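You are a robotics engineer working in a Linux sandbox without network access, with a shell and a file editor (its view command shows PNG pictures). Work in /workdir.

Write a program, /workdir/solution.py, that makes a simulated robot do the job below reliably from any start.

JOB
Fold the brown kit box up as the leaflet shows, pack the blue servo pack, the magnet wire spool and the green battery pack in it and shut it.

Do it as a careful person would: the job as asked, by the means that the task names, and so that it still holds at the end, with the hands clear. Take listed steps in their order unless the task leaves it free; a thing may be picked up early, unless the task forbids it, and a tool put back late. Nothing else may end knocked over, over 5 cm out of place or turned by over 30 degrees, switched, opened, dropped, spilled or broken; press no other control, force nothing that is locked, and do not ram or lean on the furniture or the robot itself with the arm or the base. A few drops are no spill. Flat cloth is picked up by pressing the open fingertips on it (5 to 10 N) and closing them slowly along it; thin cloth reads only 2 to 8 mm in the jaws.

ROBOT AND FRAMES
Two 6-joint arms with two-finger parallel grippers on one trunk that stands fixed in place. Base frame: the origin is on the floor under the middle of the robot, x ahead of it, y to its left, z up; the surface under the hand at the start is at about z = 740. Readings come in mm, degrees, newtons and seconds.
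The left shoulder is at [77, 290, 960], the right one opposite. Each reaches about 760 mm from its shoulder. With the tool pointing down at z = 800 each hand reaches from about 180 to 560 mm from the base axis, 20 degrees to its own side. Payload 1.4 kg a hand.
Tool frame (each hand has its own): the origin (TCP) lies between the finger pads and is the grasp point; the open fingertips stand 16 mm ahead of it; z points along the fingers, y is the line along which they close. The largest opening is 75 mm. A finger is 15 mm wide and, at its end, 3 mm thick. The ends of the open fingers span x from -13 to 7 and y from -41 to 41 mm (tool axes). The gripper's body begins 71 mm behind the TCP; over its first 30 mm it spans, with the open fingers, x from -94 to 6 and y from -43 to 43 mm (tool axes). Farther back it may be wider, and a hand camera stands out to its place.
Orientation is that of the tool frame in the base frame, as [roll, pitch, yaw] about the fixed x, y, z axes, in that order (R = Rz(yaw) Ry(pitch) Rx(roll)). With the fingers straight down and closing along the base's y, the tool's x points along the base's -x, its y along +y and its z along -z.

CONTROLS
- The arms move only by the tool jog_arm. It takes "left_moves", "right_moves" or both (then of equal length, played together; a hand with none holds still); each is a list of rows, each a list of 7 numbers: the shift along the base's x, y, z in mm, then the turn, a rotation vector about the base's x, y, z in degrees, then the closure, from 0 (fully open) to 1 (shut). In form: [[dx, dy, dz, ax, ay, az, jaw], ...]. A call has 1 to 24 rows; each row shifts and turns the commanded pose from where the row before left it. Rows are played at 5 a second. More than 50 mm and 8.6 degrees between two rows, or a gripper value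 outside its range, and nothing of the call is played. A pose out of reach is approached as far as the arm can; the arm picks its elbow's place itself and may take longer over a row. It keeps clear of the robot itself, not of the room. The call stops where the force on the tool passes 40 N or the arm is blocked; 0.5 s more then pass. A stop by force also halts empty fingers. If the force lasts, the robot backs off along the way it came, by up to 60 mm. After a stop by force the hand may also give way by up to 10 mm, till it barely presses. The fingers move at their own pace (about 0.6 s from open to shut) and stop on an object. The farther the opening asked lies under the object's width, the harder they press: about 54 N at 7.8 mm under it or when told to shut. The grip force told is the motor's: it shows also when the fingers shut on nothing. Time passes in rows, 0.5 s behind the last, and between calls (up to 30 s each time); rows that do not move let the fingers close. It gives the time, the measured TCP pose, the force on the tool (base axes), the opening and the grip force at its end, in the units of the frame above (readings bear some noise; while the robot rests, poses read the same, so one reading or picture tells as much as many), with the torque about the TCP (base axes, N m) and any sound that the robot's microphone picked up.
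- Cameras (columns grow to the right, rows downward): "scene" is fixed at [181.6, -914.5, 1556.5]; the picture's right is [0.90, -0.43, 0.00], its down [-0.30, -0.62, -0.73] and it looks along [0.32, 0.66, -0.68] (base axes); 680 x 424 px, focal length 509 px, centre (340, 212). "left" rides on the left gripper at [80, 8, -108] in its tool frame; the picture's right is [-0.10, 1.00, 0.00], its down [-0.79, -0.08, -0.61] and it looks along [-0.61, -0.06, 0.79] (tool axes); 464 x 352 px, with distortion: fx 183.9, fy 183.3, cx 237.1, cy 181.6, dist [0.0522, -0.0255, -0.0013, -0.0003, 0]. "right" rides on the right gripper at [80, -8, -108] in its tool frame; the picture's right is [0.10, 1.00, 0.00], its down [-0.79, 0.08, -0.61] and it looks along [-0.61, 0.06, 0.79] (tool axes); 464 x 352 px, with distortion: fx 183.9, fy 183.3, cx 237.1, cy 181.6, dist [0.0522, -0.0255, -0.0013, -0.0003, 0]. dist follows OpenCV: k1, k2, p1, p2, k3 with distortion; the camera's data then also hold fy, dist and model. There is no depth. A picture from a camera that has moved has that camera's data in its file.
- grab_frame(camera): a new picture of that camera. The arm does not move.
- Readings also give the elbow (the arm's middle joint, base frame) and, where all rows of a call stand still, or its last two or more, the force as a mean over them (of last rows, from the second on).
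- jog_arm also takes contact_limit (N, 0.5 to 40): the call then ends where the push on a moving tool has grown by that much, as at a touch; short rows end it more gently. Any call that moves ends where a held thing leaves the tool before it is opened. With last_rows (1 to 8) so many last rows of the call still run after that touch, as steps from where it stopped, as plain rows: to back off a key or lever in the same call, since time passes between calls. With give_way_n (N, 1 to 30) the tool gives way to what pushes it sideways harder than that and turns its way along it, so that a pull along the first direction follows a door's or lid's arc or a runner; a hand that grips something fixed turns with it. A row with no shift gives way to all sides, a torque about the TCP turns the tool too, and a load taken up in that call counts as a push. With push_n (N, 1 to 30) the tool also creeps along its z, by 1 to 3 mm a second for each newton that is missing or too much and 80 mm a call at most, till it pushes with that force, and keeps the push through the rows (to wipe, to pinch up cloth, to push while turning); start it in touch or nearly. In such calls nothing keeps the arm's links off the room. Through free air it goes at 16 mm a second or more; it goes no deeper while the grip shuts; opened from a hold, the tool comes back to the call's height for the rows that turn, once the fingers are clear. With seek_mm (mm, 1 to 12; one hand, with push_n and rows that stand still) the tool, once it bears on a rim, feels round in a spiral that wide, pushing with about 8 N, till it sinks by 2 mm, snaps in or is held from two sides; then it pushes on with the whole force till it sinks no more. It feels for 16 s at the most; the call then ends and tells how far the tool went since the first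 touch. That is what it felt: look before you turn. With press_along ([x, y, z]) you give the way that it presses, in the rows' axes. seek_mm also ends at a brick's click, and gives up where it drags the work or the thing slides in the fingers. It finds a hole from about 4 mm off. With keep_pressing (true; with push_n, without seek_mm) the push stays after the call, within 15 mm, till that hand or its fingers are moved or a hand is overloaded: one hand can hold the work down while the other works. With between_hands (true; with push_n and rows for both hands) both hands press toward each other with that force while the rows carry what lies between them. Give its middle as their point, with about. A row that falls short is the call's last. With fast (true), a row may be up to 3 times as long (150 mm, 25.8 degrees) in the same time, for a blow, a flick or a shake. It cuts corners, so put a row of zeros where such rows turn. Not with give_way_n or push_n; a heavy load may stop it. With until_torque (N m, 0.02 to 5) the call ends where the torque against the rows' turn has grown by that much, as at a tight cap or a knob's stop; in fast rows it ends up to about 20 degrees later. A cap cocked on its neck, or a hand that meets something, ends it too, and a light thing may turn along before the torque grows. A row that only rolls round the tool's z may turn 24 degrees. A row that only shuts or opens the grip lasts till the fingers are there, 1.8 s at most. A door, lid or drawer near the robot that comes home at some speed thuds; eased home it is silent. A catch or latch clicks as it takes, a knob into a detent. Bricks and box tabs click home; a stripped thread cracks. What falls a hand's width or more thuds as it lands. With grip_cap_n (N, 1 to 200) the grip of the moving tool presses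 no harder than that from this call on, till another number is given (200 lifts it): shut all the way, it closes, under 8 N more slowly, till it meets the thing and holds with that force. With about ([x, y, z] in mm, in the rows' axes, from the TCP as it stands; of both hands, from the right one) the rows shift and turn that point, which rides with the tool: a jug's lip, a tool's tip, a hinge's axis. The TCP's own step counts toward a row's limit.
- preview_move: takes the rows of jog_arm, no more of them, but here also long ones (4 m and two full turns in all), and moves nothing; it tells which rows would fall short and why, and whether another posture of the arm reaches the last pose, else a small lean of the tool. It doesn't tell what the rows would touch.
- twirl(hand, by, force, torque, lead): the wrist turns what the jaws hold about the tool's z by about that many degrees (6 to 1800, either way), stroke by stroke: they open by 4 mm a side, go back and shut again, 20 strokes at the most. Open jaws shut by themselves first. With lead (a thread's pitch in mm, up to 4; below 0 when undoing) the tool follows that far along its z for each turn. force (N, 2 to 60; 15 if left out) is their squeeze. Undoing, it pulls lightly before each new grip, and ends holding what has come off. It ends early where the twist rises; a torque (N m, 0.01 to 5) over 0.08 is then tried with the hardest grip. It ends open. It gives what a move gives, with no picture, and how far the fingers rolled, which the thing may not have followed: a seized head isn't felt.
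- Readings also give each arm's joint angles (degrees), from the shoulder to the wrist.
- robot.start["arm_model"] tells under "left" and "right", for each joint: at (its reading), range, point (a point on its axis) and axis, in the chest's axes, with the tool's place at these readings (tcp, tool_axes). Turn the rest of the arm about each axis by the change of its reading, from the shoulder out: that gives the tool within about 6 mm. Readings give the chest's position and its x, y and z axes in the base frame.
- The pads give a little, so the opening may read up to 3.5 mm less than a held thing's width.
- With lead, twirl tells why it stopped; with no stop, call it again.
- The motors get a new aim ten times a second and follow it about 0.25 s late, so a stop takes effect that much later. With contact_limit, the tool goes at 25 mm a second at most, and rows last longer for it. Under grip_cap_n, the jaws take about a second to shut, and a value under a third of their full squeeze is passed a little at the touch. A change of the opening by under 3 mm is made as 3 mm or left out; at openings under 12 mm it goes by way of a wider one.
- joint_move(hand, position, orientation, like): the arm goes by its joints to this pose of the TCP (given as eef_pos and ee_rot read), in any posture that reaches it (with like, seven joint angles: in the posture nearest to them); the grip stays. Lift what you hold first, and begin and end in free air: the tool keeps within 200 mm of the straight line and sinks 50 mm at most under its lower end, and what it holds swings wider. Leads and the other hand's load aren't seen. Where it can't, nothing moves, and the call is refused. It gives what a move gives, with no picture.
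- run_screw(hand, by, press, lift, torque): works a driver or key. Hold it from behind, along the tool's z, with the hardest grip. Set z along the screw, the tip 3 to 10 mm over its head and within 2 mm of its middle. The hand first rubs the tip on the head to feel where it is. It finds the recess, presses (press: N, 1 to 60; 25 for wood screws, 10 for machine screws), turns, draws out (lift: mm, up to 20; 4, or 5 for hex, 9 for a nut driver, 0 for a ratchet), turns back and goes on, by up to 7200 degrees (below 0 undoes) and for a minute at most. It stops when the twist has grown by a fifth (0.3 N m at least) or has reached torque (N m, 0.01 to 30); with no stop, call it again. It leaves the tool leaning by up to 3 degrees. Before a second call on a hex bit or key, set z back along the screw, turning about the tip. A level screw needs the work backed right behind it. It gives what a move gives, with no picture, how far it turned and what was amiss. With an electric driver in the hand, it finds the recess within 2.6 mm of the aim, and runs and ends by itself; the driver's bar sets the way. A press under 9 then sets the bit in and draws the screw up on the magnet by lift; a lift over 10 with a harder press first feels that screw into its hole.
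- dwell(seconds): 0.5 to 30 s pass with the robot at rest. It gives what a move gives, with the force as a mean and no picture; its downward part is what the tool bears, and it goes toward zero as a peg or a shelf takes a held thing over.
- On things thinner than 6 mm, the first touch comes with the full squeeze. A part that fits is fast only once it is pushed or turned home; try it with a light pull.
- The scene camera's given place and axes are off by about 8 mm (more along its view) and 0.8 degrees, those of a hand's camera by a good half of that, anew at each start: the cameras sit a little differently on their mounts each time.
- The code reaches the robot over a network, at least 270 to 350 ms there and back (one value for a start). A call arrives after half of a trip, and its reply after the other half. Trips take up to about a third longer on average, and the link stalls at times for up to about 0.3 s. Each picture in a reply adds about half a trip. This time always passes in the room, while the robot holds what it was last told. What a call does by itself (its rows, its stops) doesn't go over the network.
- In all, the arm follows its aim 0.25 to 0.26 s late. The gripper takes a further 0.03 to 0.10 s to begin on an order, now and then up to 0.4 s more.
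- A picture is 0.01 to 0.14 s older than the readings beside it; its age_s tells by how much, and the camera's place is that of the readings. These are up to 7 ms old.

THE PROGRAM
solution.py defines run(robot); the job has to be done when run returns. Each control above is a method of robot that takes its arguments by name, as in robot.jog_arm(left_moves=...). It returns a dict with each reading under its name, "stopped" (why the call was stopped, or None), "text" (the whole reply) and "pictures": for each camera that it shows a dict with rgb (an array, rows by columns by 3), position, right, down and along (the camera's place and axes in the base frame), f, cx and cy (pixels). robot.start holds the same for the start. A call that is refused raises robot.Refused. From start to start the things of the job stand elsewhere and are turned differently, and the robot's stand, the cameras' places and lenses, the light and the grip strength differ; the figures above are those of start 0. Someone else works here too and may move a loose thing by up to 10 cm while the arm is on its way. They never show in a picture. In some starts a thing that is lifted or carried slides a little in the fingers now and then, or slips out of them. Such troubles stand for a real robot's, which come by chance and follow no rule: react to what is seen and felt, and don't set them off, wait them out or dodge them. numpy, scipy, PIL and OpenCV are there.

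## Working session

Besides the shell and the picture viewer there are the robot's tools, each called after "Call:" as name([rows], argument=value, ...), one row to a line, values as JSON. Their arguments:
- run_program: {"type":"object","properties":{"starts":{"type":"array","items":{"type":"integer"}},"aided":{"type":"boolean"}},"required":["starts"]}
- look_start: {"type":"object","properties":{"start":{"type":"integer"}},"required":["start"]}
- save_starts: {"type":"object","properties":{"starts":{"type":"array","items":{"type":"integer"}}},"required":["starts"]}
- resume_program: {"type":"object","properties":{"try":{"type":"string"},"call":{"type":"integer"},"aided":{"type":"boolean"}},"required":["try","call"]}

Start 0 reads:
time_s: 0.0
left_eef_pos: [310.0, 118.4, 951.4]
left_ee_rot: [-179.5, -0.1, 179.3]
left_contact_force: [0.0, -0.4, -0.6]
left_ft_torque: [-0.01, 0.0, 0.01]
left_gripper_width: 75.0
left_finger_force: 0.1
left_joint angles: [31.5, 16.2, 0.0, 92.5, 71.1, 89.5, 30.8]
left_elbow: [140.0, 251.1, 1214.1]
right_eef_pos: [307.0, -124.9, 951.2]
right_ee_rot: [179.4, -0.3, -179.5]
right_contact_force: [-0.5, 0.4, -0.4]
right_ft_torque: [0.03, 0.01, -0.02]
right_gripper_width: 75.0
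right_finger_force: 0.0
right_joint angles: [30.8, 15.0, 0.0, 94.1, 70.8, 89.3, 30.2]
right_elbow: [135.9, -255.1, 1215.0]
chest position: [0.0, 0.1, 960.0]
chest axes: [[1.0, 0.0, 0.0], [0.0, 1.0, 0.0], [0.0, 0.0, 1.0]]
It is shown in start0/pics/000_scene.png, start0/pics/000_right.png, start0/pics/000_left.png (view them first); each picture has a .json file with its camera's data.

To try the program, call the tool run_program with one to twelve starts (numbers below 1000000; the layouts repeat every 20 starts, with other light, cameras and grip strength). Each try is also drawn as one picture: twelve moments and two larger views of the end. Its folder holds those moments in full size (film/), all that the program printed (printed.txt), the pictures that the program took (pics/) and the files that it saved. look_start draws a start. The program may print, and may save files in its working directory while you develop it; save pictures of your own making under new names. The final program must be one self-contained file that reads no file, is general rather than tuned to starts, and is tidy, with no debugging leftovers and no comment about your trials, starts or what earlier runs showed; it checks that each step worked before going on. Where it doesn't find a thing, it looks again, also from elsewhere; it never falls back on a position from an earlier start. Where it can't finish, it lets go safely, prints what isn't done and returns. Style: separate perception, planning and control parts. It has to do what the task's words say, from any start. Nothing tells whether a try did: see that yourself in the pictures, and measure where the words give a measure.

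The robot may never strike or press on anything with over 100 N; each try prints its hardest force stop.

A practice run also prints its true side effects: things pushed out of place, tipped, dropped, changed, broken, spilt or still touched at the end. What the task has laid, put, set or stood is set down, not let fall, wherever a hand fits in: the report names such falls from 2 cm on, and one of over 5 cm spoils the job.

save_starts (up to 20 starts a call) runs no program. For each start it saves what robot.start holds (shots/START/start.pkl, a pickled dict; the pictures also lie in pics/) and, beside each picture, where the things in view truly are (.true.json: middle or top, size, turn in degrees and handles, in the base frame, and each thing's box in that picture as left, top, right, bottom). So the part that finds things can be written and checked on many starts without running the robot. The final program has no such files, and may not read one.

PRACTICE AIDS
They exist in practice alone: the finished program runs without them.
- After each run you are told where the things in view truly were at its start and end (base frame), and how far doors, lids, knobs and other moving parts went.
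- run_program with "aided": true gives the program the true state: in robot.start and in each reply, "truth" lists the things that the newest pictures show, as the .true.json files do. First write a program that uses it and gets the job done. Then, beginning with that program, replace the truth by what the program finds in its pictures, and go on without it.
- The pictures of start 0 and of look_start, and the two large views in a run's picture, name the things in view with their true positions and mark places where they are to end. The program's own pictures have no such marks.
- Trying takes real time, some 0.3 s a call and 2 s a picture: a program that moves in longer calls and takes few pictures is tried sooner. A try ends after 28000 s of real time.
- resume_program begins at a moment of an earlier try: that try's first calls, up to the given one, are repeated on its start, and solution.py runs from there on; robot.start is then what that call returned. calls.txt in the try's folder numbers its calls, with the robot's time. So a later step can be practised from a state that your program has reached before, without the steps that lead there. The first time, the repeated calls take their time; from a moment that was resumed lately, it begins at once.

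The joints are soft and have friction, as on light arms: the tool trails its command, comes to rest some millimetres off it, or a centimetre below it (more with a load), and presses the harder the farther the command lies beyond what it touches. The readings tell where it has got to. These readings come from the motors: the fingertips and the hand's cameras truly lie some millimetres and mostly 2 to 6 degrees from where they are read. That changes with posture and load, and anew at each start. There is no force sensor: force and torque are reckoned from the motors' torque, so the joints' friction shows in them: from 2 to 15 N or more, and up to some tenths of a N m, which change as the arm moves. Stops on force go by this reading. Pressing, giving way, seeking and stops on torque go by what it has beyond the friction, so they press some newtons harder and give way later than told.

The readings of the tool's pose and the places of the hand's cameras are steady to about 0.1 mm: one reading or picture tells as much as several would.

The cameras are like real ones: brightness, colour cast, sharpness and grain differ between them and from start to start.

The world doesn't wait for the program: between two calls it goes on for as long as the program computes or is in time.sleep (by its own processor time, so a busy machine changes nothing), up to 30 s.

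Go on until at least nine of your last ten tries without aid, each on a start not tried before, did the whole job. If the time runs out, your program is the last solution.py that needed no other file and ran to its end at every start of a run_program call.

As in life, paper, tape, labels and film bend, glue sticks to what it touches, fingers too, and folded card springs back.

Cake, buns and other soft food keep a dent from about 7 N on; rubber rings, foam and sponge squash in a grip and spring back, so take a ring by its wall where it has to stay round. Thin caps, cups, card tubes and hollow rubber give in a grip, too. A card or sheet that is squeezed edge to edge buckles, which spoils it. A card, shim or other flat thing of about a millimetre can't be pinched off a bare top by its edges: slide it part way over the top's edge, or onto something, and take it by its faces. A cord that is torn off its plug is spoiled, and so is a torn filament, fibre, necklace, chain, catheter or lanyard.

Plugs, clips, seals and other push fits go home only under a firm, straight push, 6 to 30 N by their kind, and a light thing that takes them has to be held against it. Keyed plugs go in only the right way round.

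```bash
cd /workdir && ls -laR . | head -50 && cat start0/pics/*.json; nproc; free -g; python3 -V
```

```text
.:
total 16
drwxr-xr-x  4 agent agent 4096 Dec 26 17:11 .
drwxr-xr-x 22 root  root  4096 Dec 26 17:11 ..
drwxr-xr-x  2 agent agent 4096 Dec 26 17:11 pics
drwxr-xr-x  3 agent agent 4096 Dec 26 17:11 start0

./pics:
total 8
drwxr-xr-x 2 agent agent 4096 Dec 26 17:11 .
drwxr-xr-x 4 agent agent 4096 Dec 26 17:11 ..

./start0:
total 12
drwxr-xr-x 3 agent agent 4096 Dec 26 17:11 .
drwxr-xr-x 4 agent agent 4096 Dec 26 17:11 ..
drwxr-xr-x 2 agent agent 4096 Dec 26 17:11 pics

./start0/pics:
total 936
drwxr-xr-x 2 agent agent   4096 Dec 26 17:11 .
drwxr-xr-x 3 agent agent   4096 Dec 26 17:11 ..
-rw-r--r-- 1 agent agent    278 Jan  1  1970 000_left.json
-rw-r--r-- 1 agent agent 262493 Jan  1  1970 000_left.png
-rw-r--r-- 1 agent agent    275 Jan  1  1970 000_right.json
-rw-r--r-- 1 agent agent 233087 Jan  1  1970 000_right.png
-rw-r--r-- 1 agent agent    195 Jan  1  1970 000_scene.json
-rw-r--r-- 1 agent agent 435524 Jan  1  1970 000_scene.png
{"position": [230.6, 127.3, 1060.0], "right": [0.1099, 0.9939, -0.0092], "down": [0.7867, -0.0814, 0.6119], "along": [0.6075, -0.0744, -0.7908], "f": 183.9, "cx": 237.1, "cy": 181.6, "fy": 183.3, "dist": [0.0522, -0.0255, -0.0013, -0.0003, 0], "model": "radial", "age_s": 0.031}{"position": [228.6, -135.4, 1059.8], "right": [-0.1061, 0.9943, 0.0119], "down": [0.789, 0.077, 0.6095], "along": [0.6051, 0.0741, -0.7927], "f": 183.9, "cx": 237.1, "cy": 181.6, "fy": 183.3, "dist": [0.0522, -0.0255, -0.0013, -0.0003, 0], "model": "radial", "age_s": 0.031}{"position": [181.6, -914.5, 1556.5], "right": [0.9017, -0.4323, 0.0], "down": [-0.2954, -0.6162, -0.73], "along": [0.3156, 0.6583, -0.6834], "f": 508.6, "cx": 340.0, "cy": 212.0, "age_s":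 0.066}2
               total        used        free      shared  buff/cache   available
Mem:               3           0           3           0           0           3
Swap:              0           0           0
Python 3.13.15
```

View /workdir/start0/pics/000_scene.png

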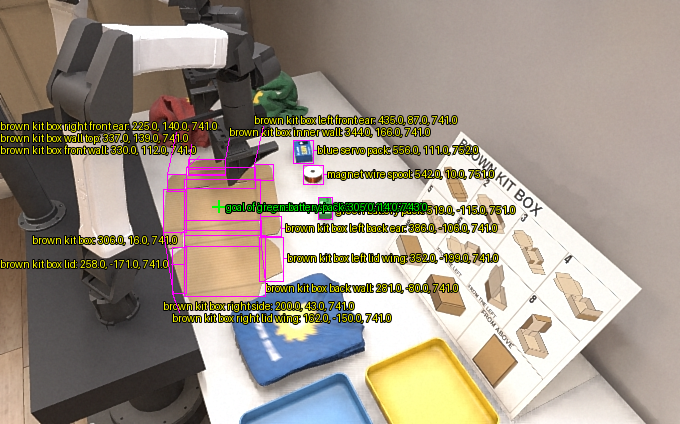

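View /workdir/start0/pics/000_right.png

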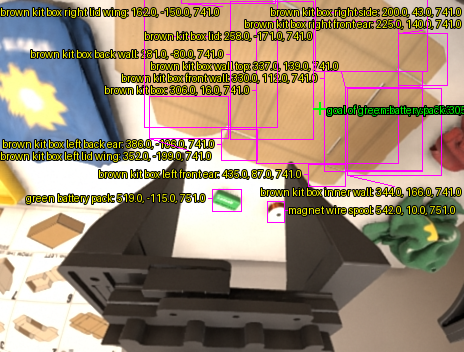

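View /workdir/start0/pics/000_left.png

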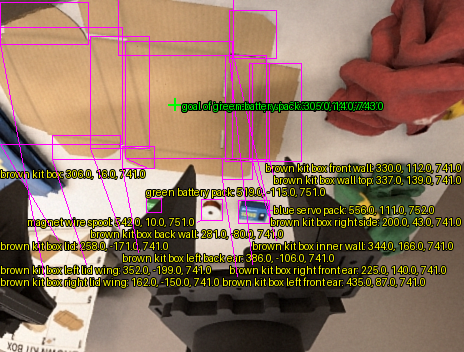

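Call:
save_starts(starts=[0,1,2,3,4,5,6,7,8,9,10,11,12,13,14,15,16,17,18,19])

```text
shots/0: start.pkl, pics/000_scene.true.json, pics/000_right.true.json, pics/000_left.true.json
shots/1: start.pkl, pics/000_scene.true.json, pics/000_right.true.json, pics/000_left.true.json
shots/2: start.pkl, pics/000_scene.true.json, pics/000_right.true.json, pics/000_left.true.json
shots/3: start.pkl, pics/000_scene.true.json, pics/000_right.true.json, pics/000_left.true.json
shots/4: start.pkl, pics/000_scene.true.json, pics/000_right.true.json, pics/000_left.true.json
shots/5: start.pkl, pics/000_scene.true.json, pics/000_right.true.json, pics/000_left.true.json
shots/6: start.pkl, pics/000_scene.true.json, pics/000_right.true.json, pics/000_left.true.json
shots/7: start.pkl, pics/000_scene.true.json, pics/000_right.true.json, pics/000_left.true.json
shots/8: start.pkl, pics/000_scene.true.json, pics/000_right.true.json, pics/000_left.true.json
shots/9: start.pkl, pics/000_scene.true.json, pics/000_right.true.json, pics/000_left.true.json
shots/10: start.pkl, pics/000_scene.true.json, pics/000_right.true.json, pics/000_left.true.json
shots/11: start.pkl, pics/000_scene.true.json, pics/000_right.true.json, pics/000_left.true.json
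shots/12: start.pkl, pics/000_scene.true.json, pics/000_right.true.json, pics/000_left.true.json
shots/13: start.pkl, pics/000_scene.true.json, pics/000_right.true.json, pics/000_left.true.json
shots/14: start.pkl, pics/000_scene.true.json, pics/000_right.true.json, pics/000_left.true.json
shots/15: start.pkl, pics/000_scene.true.json, pics/000_right.true.json, pics/000_left.true.json
shots/16: start.pkl, pics/000_scene.true.json, pics/000_right.true.json, pics/000_left.true.json
shots/17: start.pkl, pics/000_scene.true.json, pics/000_right.true.json, pics/000_left.true.json
shots/18: start.pkl, pics/000_scene.true.json, pics/000_right.true.json, pics/000_left.true.json
shots/19: start.pkl, pics/000_scene.true.json, pics/000_right.true.json, pics/000_left.true.json
```

```bash
cd /workdir && ls -la shots/0 shots/0/pics && cat shots/0/pics/000_scene.true.json && python3 -c "
import pickle
d=pickle.load(open('shots/0/start.pkl','rb'))
for k,v in d.items():
    if k=='pictures':
        for c,p in v.items(): print(c,{a:(b.shape if a=='rgb' else b) for a,b in p.items()})
    else: print(k,':',v)
"; pip list 2>/dev/null
```

```text
shots/0:
total 1820
drwxr-xr-x  3 agent agent    4096 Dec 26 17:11 .
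drwxr-xr-x 22 agent agent    4096 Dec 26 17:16 ..
drwxr-xr-x  2 agent agent    4096 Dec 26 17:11 pics
-rw-r--r--  1 agent agent 1849801 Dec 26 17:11 start.pkl

shots/0/pics:
total 908
drwxr-xr-x 2 agent agent   4096 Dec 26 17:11 .
drwxr-xr-x 3 agent agent   4096 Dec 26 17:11 ..
-rw-r--r-- 1 agent agent    278 Jan  1  1970 000_left.json
-rw-r--r-- 1 agent agent 251591 Jan  1  1970 000_left.png
-rw-r--r-- 1 agent agent   3416 Jan  1  1970 000_left.true.json
-rw-r--r-- 1 agent agent    275 Jan  1  1970 000_right.json
-rw-r--r-- 1 agent agent 212257 Jan  1  1970 000_right.png
-rw-r--r-- 1 agent agent   3394 Jan  1  1970 000_right.true.json
-rw-r--r-- 1 agent agent    195 Jan  1  1970 000_scene.json
-rw-r--r-- 1 agent agent 428223 Jan  1  1970 000_scene.png
-rw-r--r-- 1 agent agent   3435 Jan  1  1970 000_scene.true.json
{"time_s": 0.0, "things": [{"name": "brown kit box", "centre": [306.0, 16.0, 741.0], "size": [168.0, 149.0, 3.0], "yaw": 166.0, "tilt": 0, "foot_top_z": [740.0, 743.0], "box": [184, 179, 260, 230]}, {"name": "blue servo pack", "centre": [556.0, 111.0, 752.0], "size": [66.0, 44.0, 24.0], "yaw": 74.0, "tilt": 0, "foot_top_z": [740.0, 764.0], "box": [293, 140, 313, 163]}, {"name": "brown kit box inside", "top": [305.0, 14.0, 743.0], "size": [141.0, 112.0], "yaw": 166.0}, {"name": "magnet wire spool", "centre": [542.0, 10.0, 751.0], "size": [48.0, 48.0, 23.0], "yaw": 63.0, "tilt": 0, "foot_top_z": [740.0, 763.0], "box": [303, 165, 323, 184]}, {"name": "green battery pack", "centre": [519.0, -115.0, 751.0], "size": [60.0, 32.0, 22.0], "yaw": 67.0, "tilt": 0, "foot_top_z": [740.0, 762.0], "box": [318, 197, 332, 219]}, {"name": "brown kit box front wall", "centre": [330.0, 112.0, 741.0], "moves": "turns", "axis": [0.97, -0.25, 0.0], "pivot": [324.0, 88.0, 741.0], "now":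 -0.0, "shut_open": [90.0, 0.0], "box": [186, 167, 255, 188]}, {"name": "brown kit box wall top", "centre": [337.0, 139.0, 741.0], "moves": "turns", "axis": [0.97, -0.25, 0.0], "pivot": [336.0, 136.0, 741.0], "now": -0.0, "shut_open": [90.0, 0.0], "box": [188, 169, 225, 175]}, {"name": "brown kit box back wall", "centre": [281.0, -80.0, 741.0], "moves": "turns", "axis": [-0.97, 0.25, 0.0], "pivot": [287.0, -56.0, 741.0], "now": -0.0, "shut_open": [90.0, 0.0], "box": [184, 220, 261, 246]}, {"name": "brown kit box inner wall", "centre": [344.0, 166.0, 741.0], "handles": [[348.0, 181.0, 741.0]], "moves": "turns", "axis": [0.97, -0.25, 0.0], "pivot": [338.0, 142.0, 741.0], "now": 0.0, "shut_open": [90.0, 0.0], "box": [188, 159, 225, 174]}, {"name": "brown kit box lid", "centre": [258.0, -171.0, 741.0], "moves": "turns", "axis": [-0.97, 0.25, 0.0], "pivot": [275.0, -104.0, 741.0], "now": 0.0, "shut_open": [90.0, 0.0], "box": [184, 235, 265, 296]}, {"name": "brown kit box left back ear", "centre": [386.0, -106.0, 741.0], "handles": [[372.0, -124.0, 741.0]], "moves": "turns", "axis": [-0.97, 0.25, 0.0], "pivot": [394.0, -80.0, 741.0], "now": 0.0, "shut_open": [90.0, 0.0], "box": [260, 216, 281, 236]}, {"name": "brown kit box right front ear", "centre": [225.0, 140.0, 741.0], "handles": [[235.0, 161.0, 741.0]], "moves": "turns", "axis": [0.97, -0.25, 0.0], "pivot": [217.0, 112.0, 741.0], "now": -0.0, "shut_open": [90.0, 0.0], "box": [167, 174, 186, 191]}, {"name": "brown kit box left lid wing", "centre": [352.0, -199.0, 741.0], "handles": [[363.0, -213.0, 741.0]], "moves": "turns", "axis": [-0.25, -0.97, 0.0], "pivot": [335.0, -191.0, 741.0], "now": 0.0, "shut_open": [90.0, 0.0], "box": [259, 237, 283, 281]}, {"name": "brown kit box left front ear", "centre": [435.0, 87.0, 741.0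], "handles": [[431.0, 111.0, 741.0]], "moves": "turns", "axis": [0.97, -0.25, 0.0], "pivot": [429.0, 58.0, 741.0], "now": -0.0, "shut_open": [90.0, 0.0], "box": [254, 164, 273, 180]}, {"name": "brown kit box right side", "centre": [200.0, 43.0, 741.0], "moves": "turns", "axis": [0.25, 0.97, 0.0], "pivot": [224.0, 37.0, 741.0], "now": -0.0, "shut_open": [90.0, 0.0], "box": [163, 189, 186, 232]}, {"name": "brown kit box right lid wing", "centre": [162.0, -150.0, 741.0], "handles": [[145.0, -158.0, 741.0]], "moves": "turns", "axis": [0.25, 0.97, 0.0], "pivot": [181.0, -152.0, 741.0], "now": 0.0, "shut_open": [90.0, 0.0], "box": [172, 247, 186, 293]}]}stopped : None
text : time_s: 0.0
left_eef_pos: [310.0, 118.4, 951.4]
left_ee_rot: [-179.5, -0.1, 179.3]
left_contact_force: [0.0, -0.4, -0.6]
left_ft_torque: [-0.01, 0.0, 0.01]
left_gripper_width: 75.0
left_finger_force: 0.1
left_joint angles: [31.5, 16.2, 0.0, 92.5, 71.1, 89.5, 30.8]
left_elbow: [140.0, 251.1, 1214.1]
right_eef_pos: [307.0, -124.9, 951.2]
right_ee_rot: [179.4, -0.3, -179.5]
right_contact_force: [-0.5, 0.4, -0.4]
right_ft_torque: [0.03, 0.01, -0.02]
right_gripper_width: 75.0
right_finger_force: 0.0
right_joint angles: [30.8, 15.0, 0.0, 94.1, 70.8, 89.3, 30.2]
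right_elbow: [135.9, -255.1, 1215.0]
chest position: [0.0, 0.1, 960.0]
chest axes: [[1.0, 0.0, 0.0], [0.0, 1.0, 0.0], [0.0, 0.0, 1.0]]
time_s : 0.0
left_eef_pos : [310.0, 118.4, 951.4]
left_ee_rot : [-179.5, -0.1, 179.3]
left_contact_force : [0.0, -0.4, -0.6]
left_ft_torque : [-0.01, 0.0, 0.01]
left_gripper_width : 75.0
left_finger_force : 0.1
left_joint angles : [31.5, 16.2, 0.0, 92.5, 71.1, 89.5, 30.8]
left_elbow : [140.0, 251.1, 1214.1]
right_eef_pos : [307.0, -124.9, 951.2]
right_ee_rot : [179.4, -0.3, -179.5]
right_contact_force : [-0.5, 0.4, -0.4]
right_ft_torque : [0.03, 0.01, -0.02]
right_gripper_width : 75.0
right_finger_force : 0.0
right_joint angles : [30.8, 15.0, 0.0, 94.1, 70.8, 89.3, 30.2]
right_elbow : [135.9, -255.1, 1215.0]
chest position : [0.0, 0.1, 960.0]
chest axes : [[1.0, 0.0, 0.0], [0.0, 1.0, 0.0], [0.0, 0.0, 1.0]]
scene {'position': array([ 181.6, -914.5, 1556.5]), 'right': array([ 0.9017, -0.4323,  0.    ]), 'down': array([-0.2954, -0.6162, -0.73  ]), 'along': array([ 0.3156,  0.6583, -0.6834]), 'f': 508.6, 'cx': 340.0, 'cy': 212.0, 'age_s': 0.066, 'rgb': (424, 680, 3)}
right {'position': array([ 228.6, -135.4, 1059.8]), 'right': array([-0.1061,  0.9943,  0.0119]), 'down': array([0.789 , 0.077 , 0.6095]), 'along': array([ 0.6051,  0.0741, -0.7927]), 'f': 183.9, 'cx': 237.1, 'cy': 181.6, 'fy': 183.3, 'dist': array([ 0.0522, -0.0255, -0.0013, -0.0003,  0.    ]), 'model': 'radial', 'age_s': 0.031, 'rgb': (352, 464, 3)}
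left {'position': array([ 230.6,  127.3, 1060. ]), 'right': array([ 0.1099,  0.9939, -0.0092]), 'down': array([ 0.7867, -0.0814,  0.6119]), 'along': array([ 0.6075, -0.0744, -0.7908]), 'f': 183.9, 'cx': 237.1, 'cy': 181.6, 'fy': 183.3, 'dist': array([ 0.0522, -0.0255, -0.0013, -0.0003,  0.    ]), 'model': 'radial', 'age_s': 0.031, 'rgb': (352, 464, 3)}
arm_model : {'left': {'at': [31.54, 16.2, 0.0, 92.52, 71.05, 89.49, 30.82], 'range': [[-148.0, 173.0], [-88.0, 118.0], [0.0, 0.0], [2.0, 175.0], [-88.0, 88.0], [2.0, 178.0], [-118.0, 118.0]], 'point': [[60.0, 300.0, -40.9], [77.0, 289.5, 0.0], [77.0, 289.5, 0.0], [139.8, 251.0, 253.5], [354.0, 119.5, 231.7], [387.9, 98.8, 157.8], [354.2, 119.1, 122.4]], 'axis': [[0.0, 0.0, -1.0], [0.5231, 0.8523, 0.0], [0.0, 0.0, 0.0], [0.5231, 0.8523, 0.0], [0.5231, 0.8523, 0.0], [0.8523, -0.5231, 0.0039], [0.0014, 0.0096, 1.0]], 'slides': [False, False, False, False, False, False, False], 'tcp': [310.0, 118.4, -8.6], 'tool_axes': [[-0.9999, 0.0125, 0.0012], [0.0125, 0.9999, -0.0096], [-0.0014, -0.0096, -1.0]]}, 'right': {'at': [30.76, 15.02, 0.0, 94.12, 70.76, 89.32, 30.24], 'range': [[-148.0, 173.0], [-88.0, 118.0], [0.0, 0.0], [2.0, 175.0], [-88.0, 88.0], [2.0, 178.0], [-118.0, 118.0]], 'point': [[60.0, -300.0, -40.9], [77.2, -289.8, 0.0], [77.2, -289.8, 0.0], [136.0, -254.8, 255.0], [351.8, -126.3, 231.3], [385.9, -106.1, 157.4], [351.7, -125.9, 122.0]], 'axis': [[0.0, 0.0, 1.0], [-0.5114, 0.8593, 0.0], [0.0, 0.0, 0.0], [-0.5114, 0.8593, 0.0], [-0.5114, 0.8593, 0.0], [-0.8593, -0.5114, -0.0017], [-0.0047, 0.0111, -0.9999]], 'slides': [False, False, False, False, False, False, False], 'tcp': [307.1, -124.8, -8.8], 'tool_axes': [[-1.0, -0.009, 0.0046], [-0.009, 0.9999, 0.0112], [-0.0047, 0.0111, -0.9999]]}}
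```

View /workdir/shots/0/pics/000_scene.png

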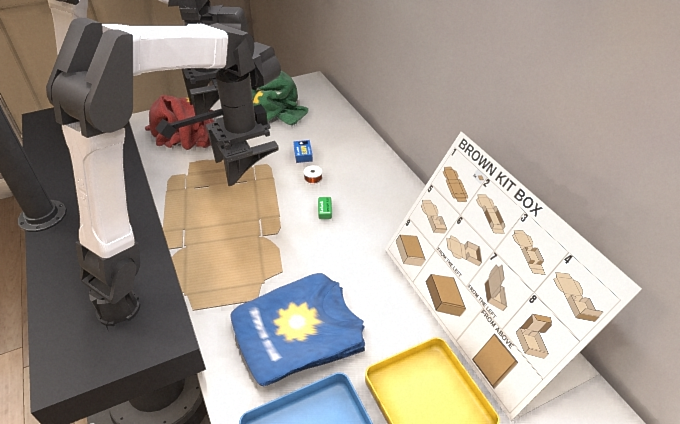

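```bash
cd /workdir && mkdir -p view && python3 -c "
import cv2, numpy as np
for k in range(4):
    ims=[cv2.imread(f'shots/{i}/pics/000_scene.png') for i in range(k*6,min(20,k*6+6))]
    for j,im in enumerate(ims): cv2.putText(im,str(k*6+j),(10,30),0,1,(0,0,255),2)
    while len(ims)<6: ims.append(np.zeros_like(ims[0]))
    cv2.imwrite(f'view/m{k}.png',np.vstack([np.hstack(ims[0:2]),np.hstack(ims[2:4]),np.hstack(ims[4:6])]))
import json
for i in range(20):
    T={}
    for c in ['scene','left','right']:
        for t in json.load(open(f'shots/{i}/pics/000_{c}.true.json'))['things']: T[t['name']]=t
    print(i, [(n[:9],t['centre'],t['size'],t['yaw']) for n,t in T.items() if 'size' in t and 'centre' in t], T.get('brown kit box inside',{}).get('size'), len(T))
"
```

```text
0 [('brown kit', [306.0, 16.0, 741.0], [168.0, 149.0, 3.0], 166.0), ('blue serv', [556.0, 111.0, 752.0], [66.0, 44.0, 24.0], 74.0), ('magnet wi', [542.0, 10.0, 751.0], [48.0, 48.0, 23.0], 63.0), ('green bat', [519.0, -115.0, 751.0], [60.0, 32.0, 22.0], 67.0)] [141.0, 112.0] 16
1 [('brown kit', [305.0, -3.0, 741.0], [168.0, 149.0, 3.0], 157.0), ('blue serv', [550.0, 15.0, 752.0], [66.0, 44.0, 24.0], 24.0), ('magnet wi', [555.0, -72.0, 751.0], [48.0, 48.0, 23.0], -3.0), ('green bat', [516.0, -204.0, 751.0], [60.0, 32.0, 22.0], -10.0)] [141.0, 112.0] 16
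2 [('brown kit', [353.0, 72.0, 741.0], [168.0, 149.0, 3.0], -150.0), ('blue serv', [559.0, 133.0, 752.0], [66.0, 44.0, 24.0], -86.0), ('magnet wi', [580.0, 9.0, 751.0], [48.0, 48.0, 23.0], 180.0), ('green bat', [586.0, -106.0, 751.0], [60.0, 32.0, 22.0], -109.0)] [141.0, 112.0] 16
3 [('brown kit', [342.0, 32.0, 741.0], [168.0, 149.0, 3.0], 155.0), ('blue serv', [526.0, 123.0, 752.0], [66.0, 44.0, 24.0], 157.0), ('magnet wi', [520.0, -8.0, 751.0], [48.0, 48.0, 23.0], -102.0), ('green bat', [545.0, -137.0, 751.0], [60.0, 32.0, 22.0], -77.0)] [141.0, 112.0] 16
4 [('brown kit', [281.0, -13.0, 741.0], [168.0, 149.0, 3.0], -177.0), ('blue serv', [539.0, 60.0, 752.0], [66.0, 44.0, 24.0], -81.0), ('magnet wi', [549.0, -86.0, 751.0], [48.0, 48.0, 23.0], -148.0), ('green bat', [519.0, -194.0, 751.0], [60.0, 32.0, 22.0], -91.0)] [141.0, 112.0] 16
5 [('brown kit', [342.0, 29.0, 741.0], [168.0, 149.0, 3.0], 172.0), ('blue serv', [600.0, 102.0, 752.0], [66.0, 44.0, 24.0], -121.0), ('magnet wi', [595.0, -20.0, 751.0], [48.0, 48.0, 23.0], -27.0), ('green bat', [569.0, -163.0, 751.0], [60.0, 32.0, 22.0], 154.0)] [141.0, 112.0] 16
6 [('brown kit', [327.0, -20.0, 741.0], [168.0, 149.0, 3.0], -177.0), ('blue serv', [599.0, 72.0, 752.0], [66.0, 44.0, 24.0], -62.0), ('magnet wi', [586.0, -22.0, 751.0], [48.0, 48.0, 23.0], 109.0), ('green bat', [574.0, -161.0, 751.0], [60.0, 32.0, 22.0], 86.0)] [141.0, 112.0] 16
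7 [('brown kit', [335.0, -9.0, 741.0], [168.0, 149.0, 3.0], -175.0), ('blue serv', [527.0, 30.0, 752.0], [66.0, 44.0, 24.0], 91.0), ('magnet wi', [554.0, -98.0, 751.0], [48.0, 48.0, 23.0], -24.0), ('green bat', [541.0, -191.0, 751.0], [60.0, 32.0, 22.0], 165.0)] [141.0, 112.0] 16
8 [('brown kit', [340.0, 105.0, 741.0], [168.0, 149.0, 3.0], -176.0), ('blue serv', [556.0, 125.0, 752.0], [66.0, 44.0, 24.0], 101.0), ('magnet wi', [507.0, 4.0, 751.0], [48.0, 48.0, 23.0], -4.0), ('green bat', [524.0, -105.0, 751.0], [60.0, 32.0, 22.0], 173.0)] [141.0, 112.0] 16
9 [('brown kit', [501.0, 121.0, 741.0], [168.0, 149.0, 3.0], 166.0), ('blue serv', [664.0, 133.0, 752.0], [66.0, 44.0, 24.0], 77.0), ('magnet wi', [665.0, 46.0, 751.0], [48.0, 48.0, 23.0], 168.0), ('green bat', [646.0, -105.0, 751.0], [60.0, 32.0, 22.0], 130.0)] [141.0, 112.0] 16
10 [('brown kit', [447.0, 5.0, 741.0], [168.0, 149.0, 3.0], 174.0), ('blue serv', [627.0, 33.0, 752.0], [66.0, 44.0, 24.0], -22.0), ('magnet wi', [649.0, -117.0, 751.0], [48.0, 48.0, 23.0], -42.0), ('green bat', [626.0, -201.0, 751.0], [60.0, 32.0, 22.0], 110.0)] [141.0, 112.0] 16
11 [('brown kit', [336.0, 100.0, 741.0], [168.0, 149.0, 3.0], -178.0), ('blue serv', [577.0, 175.0, 752.0], [66.0, 44.0, 24.0], 99.0), ('magnet wi', [606.0, 42.0, 751.0], [48.0, 48.0, 23.0], 34.0), ('green bat', [553.0, -61.0, 751.0], [60.0, 32.0, 22.0], 89.0)] [141.0, 112.0] 16
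12 [('brown kit', [298.0, 78.0, 741.0], [168.0, 149.0, 3.0], -145.0), ('blue serv', [551.0, 172.0, 752.0], [66.0, 44.0, 24.0], 88.0), ('magnet wi', [535.0, 24.0, 751.0], [48.0, 48.0, 23.0], -67.0), ('green bat', [553.0, -116.0, 751.0], [60.0, 32.0, 22.0], 123.0)] [141.0, 112.0] 16
13 [('brown kit', [409.0, 86.0, 741.0], [168.0, 149.0, 3.0], 178.0), ('blue serv', [617.0, 93.0, 752.0], [66.0, 44.0, 24.0], 72.0), ('magnet wi', [667.0, -18.0, 751.0], [48.0, 48.0, 23.0], 49.0), ('green bat', [644.0, -118.0, 751.0], [60.0, 32.0, 22.0], -139.0), ('folded bl', [449.0, -345.0, 750.0], [189.0, 229.0, 21.0], -91.0)] [141.0, 112.0] 15
14 [('brown kit', [295.0, 120.0, 741.0], [168.0, 149.0, 3.0], -153.0), ('blue serv', [567.0, 214.0, 752.0], [66.0, 44.0, 24.0], 23.0), ('magnet wi', [536.0, 88.0, 751.0], [48.0, 48.0, 23.0], 120.0), ('green bat', [537.0, -61.0, 751.0], [60.0, 32.0, 22.0], -108.0)] [141.0, 112.0] 16
15 [('brown kit', [370.0, 62.0, 741.0], [168.0, 149.0, 3.0], -179.0), ('blue serv', [599.0, 108.0, 752.0], [66.0, 44.0, 24.0], 80.0), ('magnet wi', [598.0, -19.0, 751.0], [48.0, 48.0, 23.0], 16.0), ('green bat', [564.0, -115.0, 751.0], [60.0, 32.0, 22.0], -117.0)] [141.0, 112.0] 16
16 [('brown kit', [397.0, 133.0, 741.0], [168.0, 149.0, 3.0], -179.0), ('blue serv', [580.0, 218.0, 752.0], [66.0, 44.0, 24.0], -103.0), ('magnet wi', [603.0, 122.0, 751.0], [48.0, 48.0, 23.0], -113.0), ('green bat', [595.0, -56.0, 751.0], [60.0, 32.0, 22.0], -14.0)] [141.0, 112.0] 16
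17 [('brown kit', [336.0, 55.0, 741.0], [168.0, 149.0, 3.0], -176.0), ('blue serv', [580.0, 123.0, 752.0], [66.0, 44.0, 24.0], 176.0), ('magnet wi', [584.0, 33.0, 751.0], [48.0, 48.0, 23.0], 9.0), ('green bat', [589.0, -62.0, 751.0], [60.0, 32.0, 22.0], -92.0), ('blue tray', [329.0, -570.0, 757.0], [200.0, 190.0, 35.0], -90.0), ('folded bl', [399.0, -346.0, 750.0], [189.0, 229.0, 21.0], -91.0), ('yellow tr', [532.0, -570.0, 755.0], [180.0, 160.0, 30.0], -90.0)] [141.0, 112.0] 15
18 [('brown kit', [295.0, -95.0, 741.0], [168.0, 149.0, 3.0], -161.0), ('blue serv', [525.0, -1.0, 752.0], [66.0, 44.0, 24.0], -90.0), ('magnet wi', [513.0, -101.0, 751.0], [48.0, 48.0, 23.0], 90.0), ('green bat', [550.0, -216.0, 751.0], [60.0, 32.0, 22.0], 132.0)] [141.0, 112.0] 16
19 [('brown kit', [361.0, 141.0, 741.0], [168.0, 149.0, 3.0], -161.0), ('blue serv', [616.0, 181.0, 752.0], [66.0, 44.0, 24.0], 58.0), ('magnet wi', [566.0, 89.0, 751.0], [48.0, 48.0, 23.0], 81.0), ('green bat', [576.0, 8.0, 751.0], [60.0, 32.0, 22.0], -69.0)] [141.0, 112.0] 16
```

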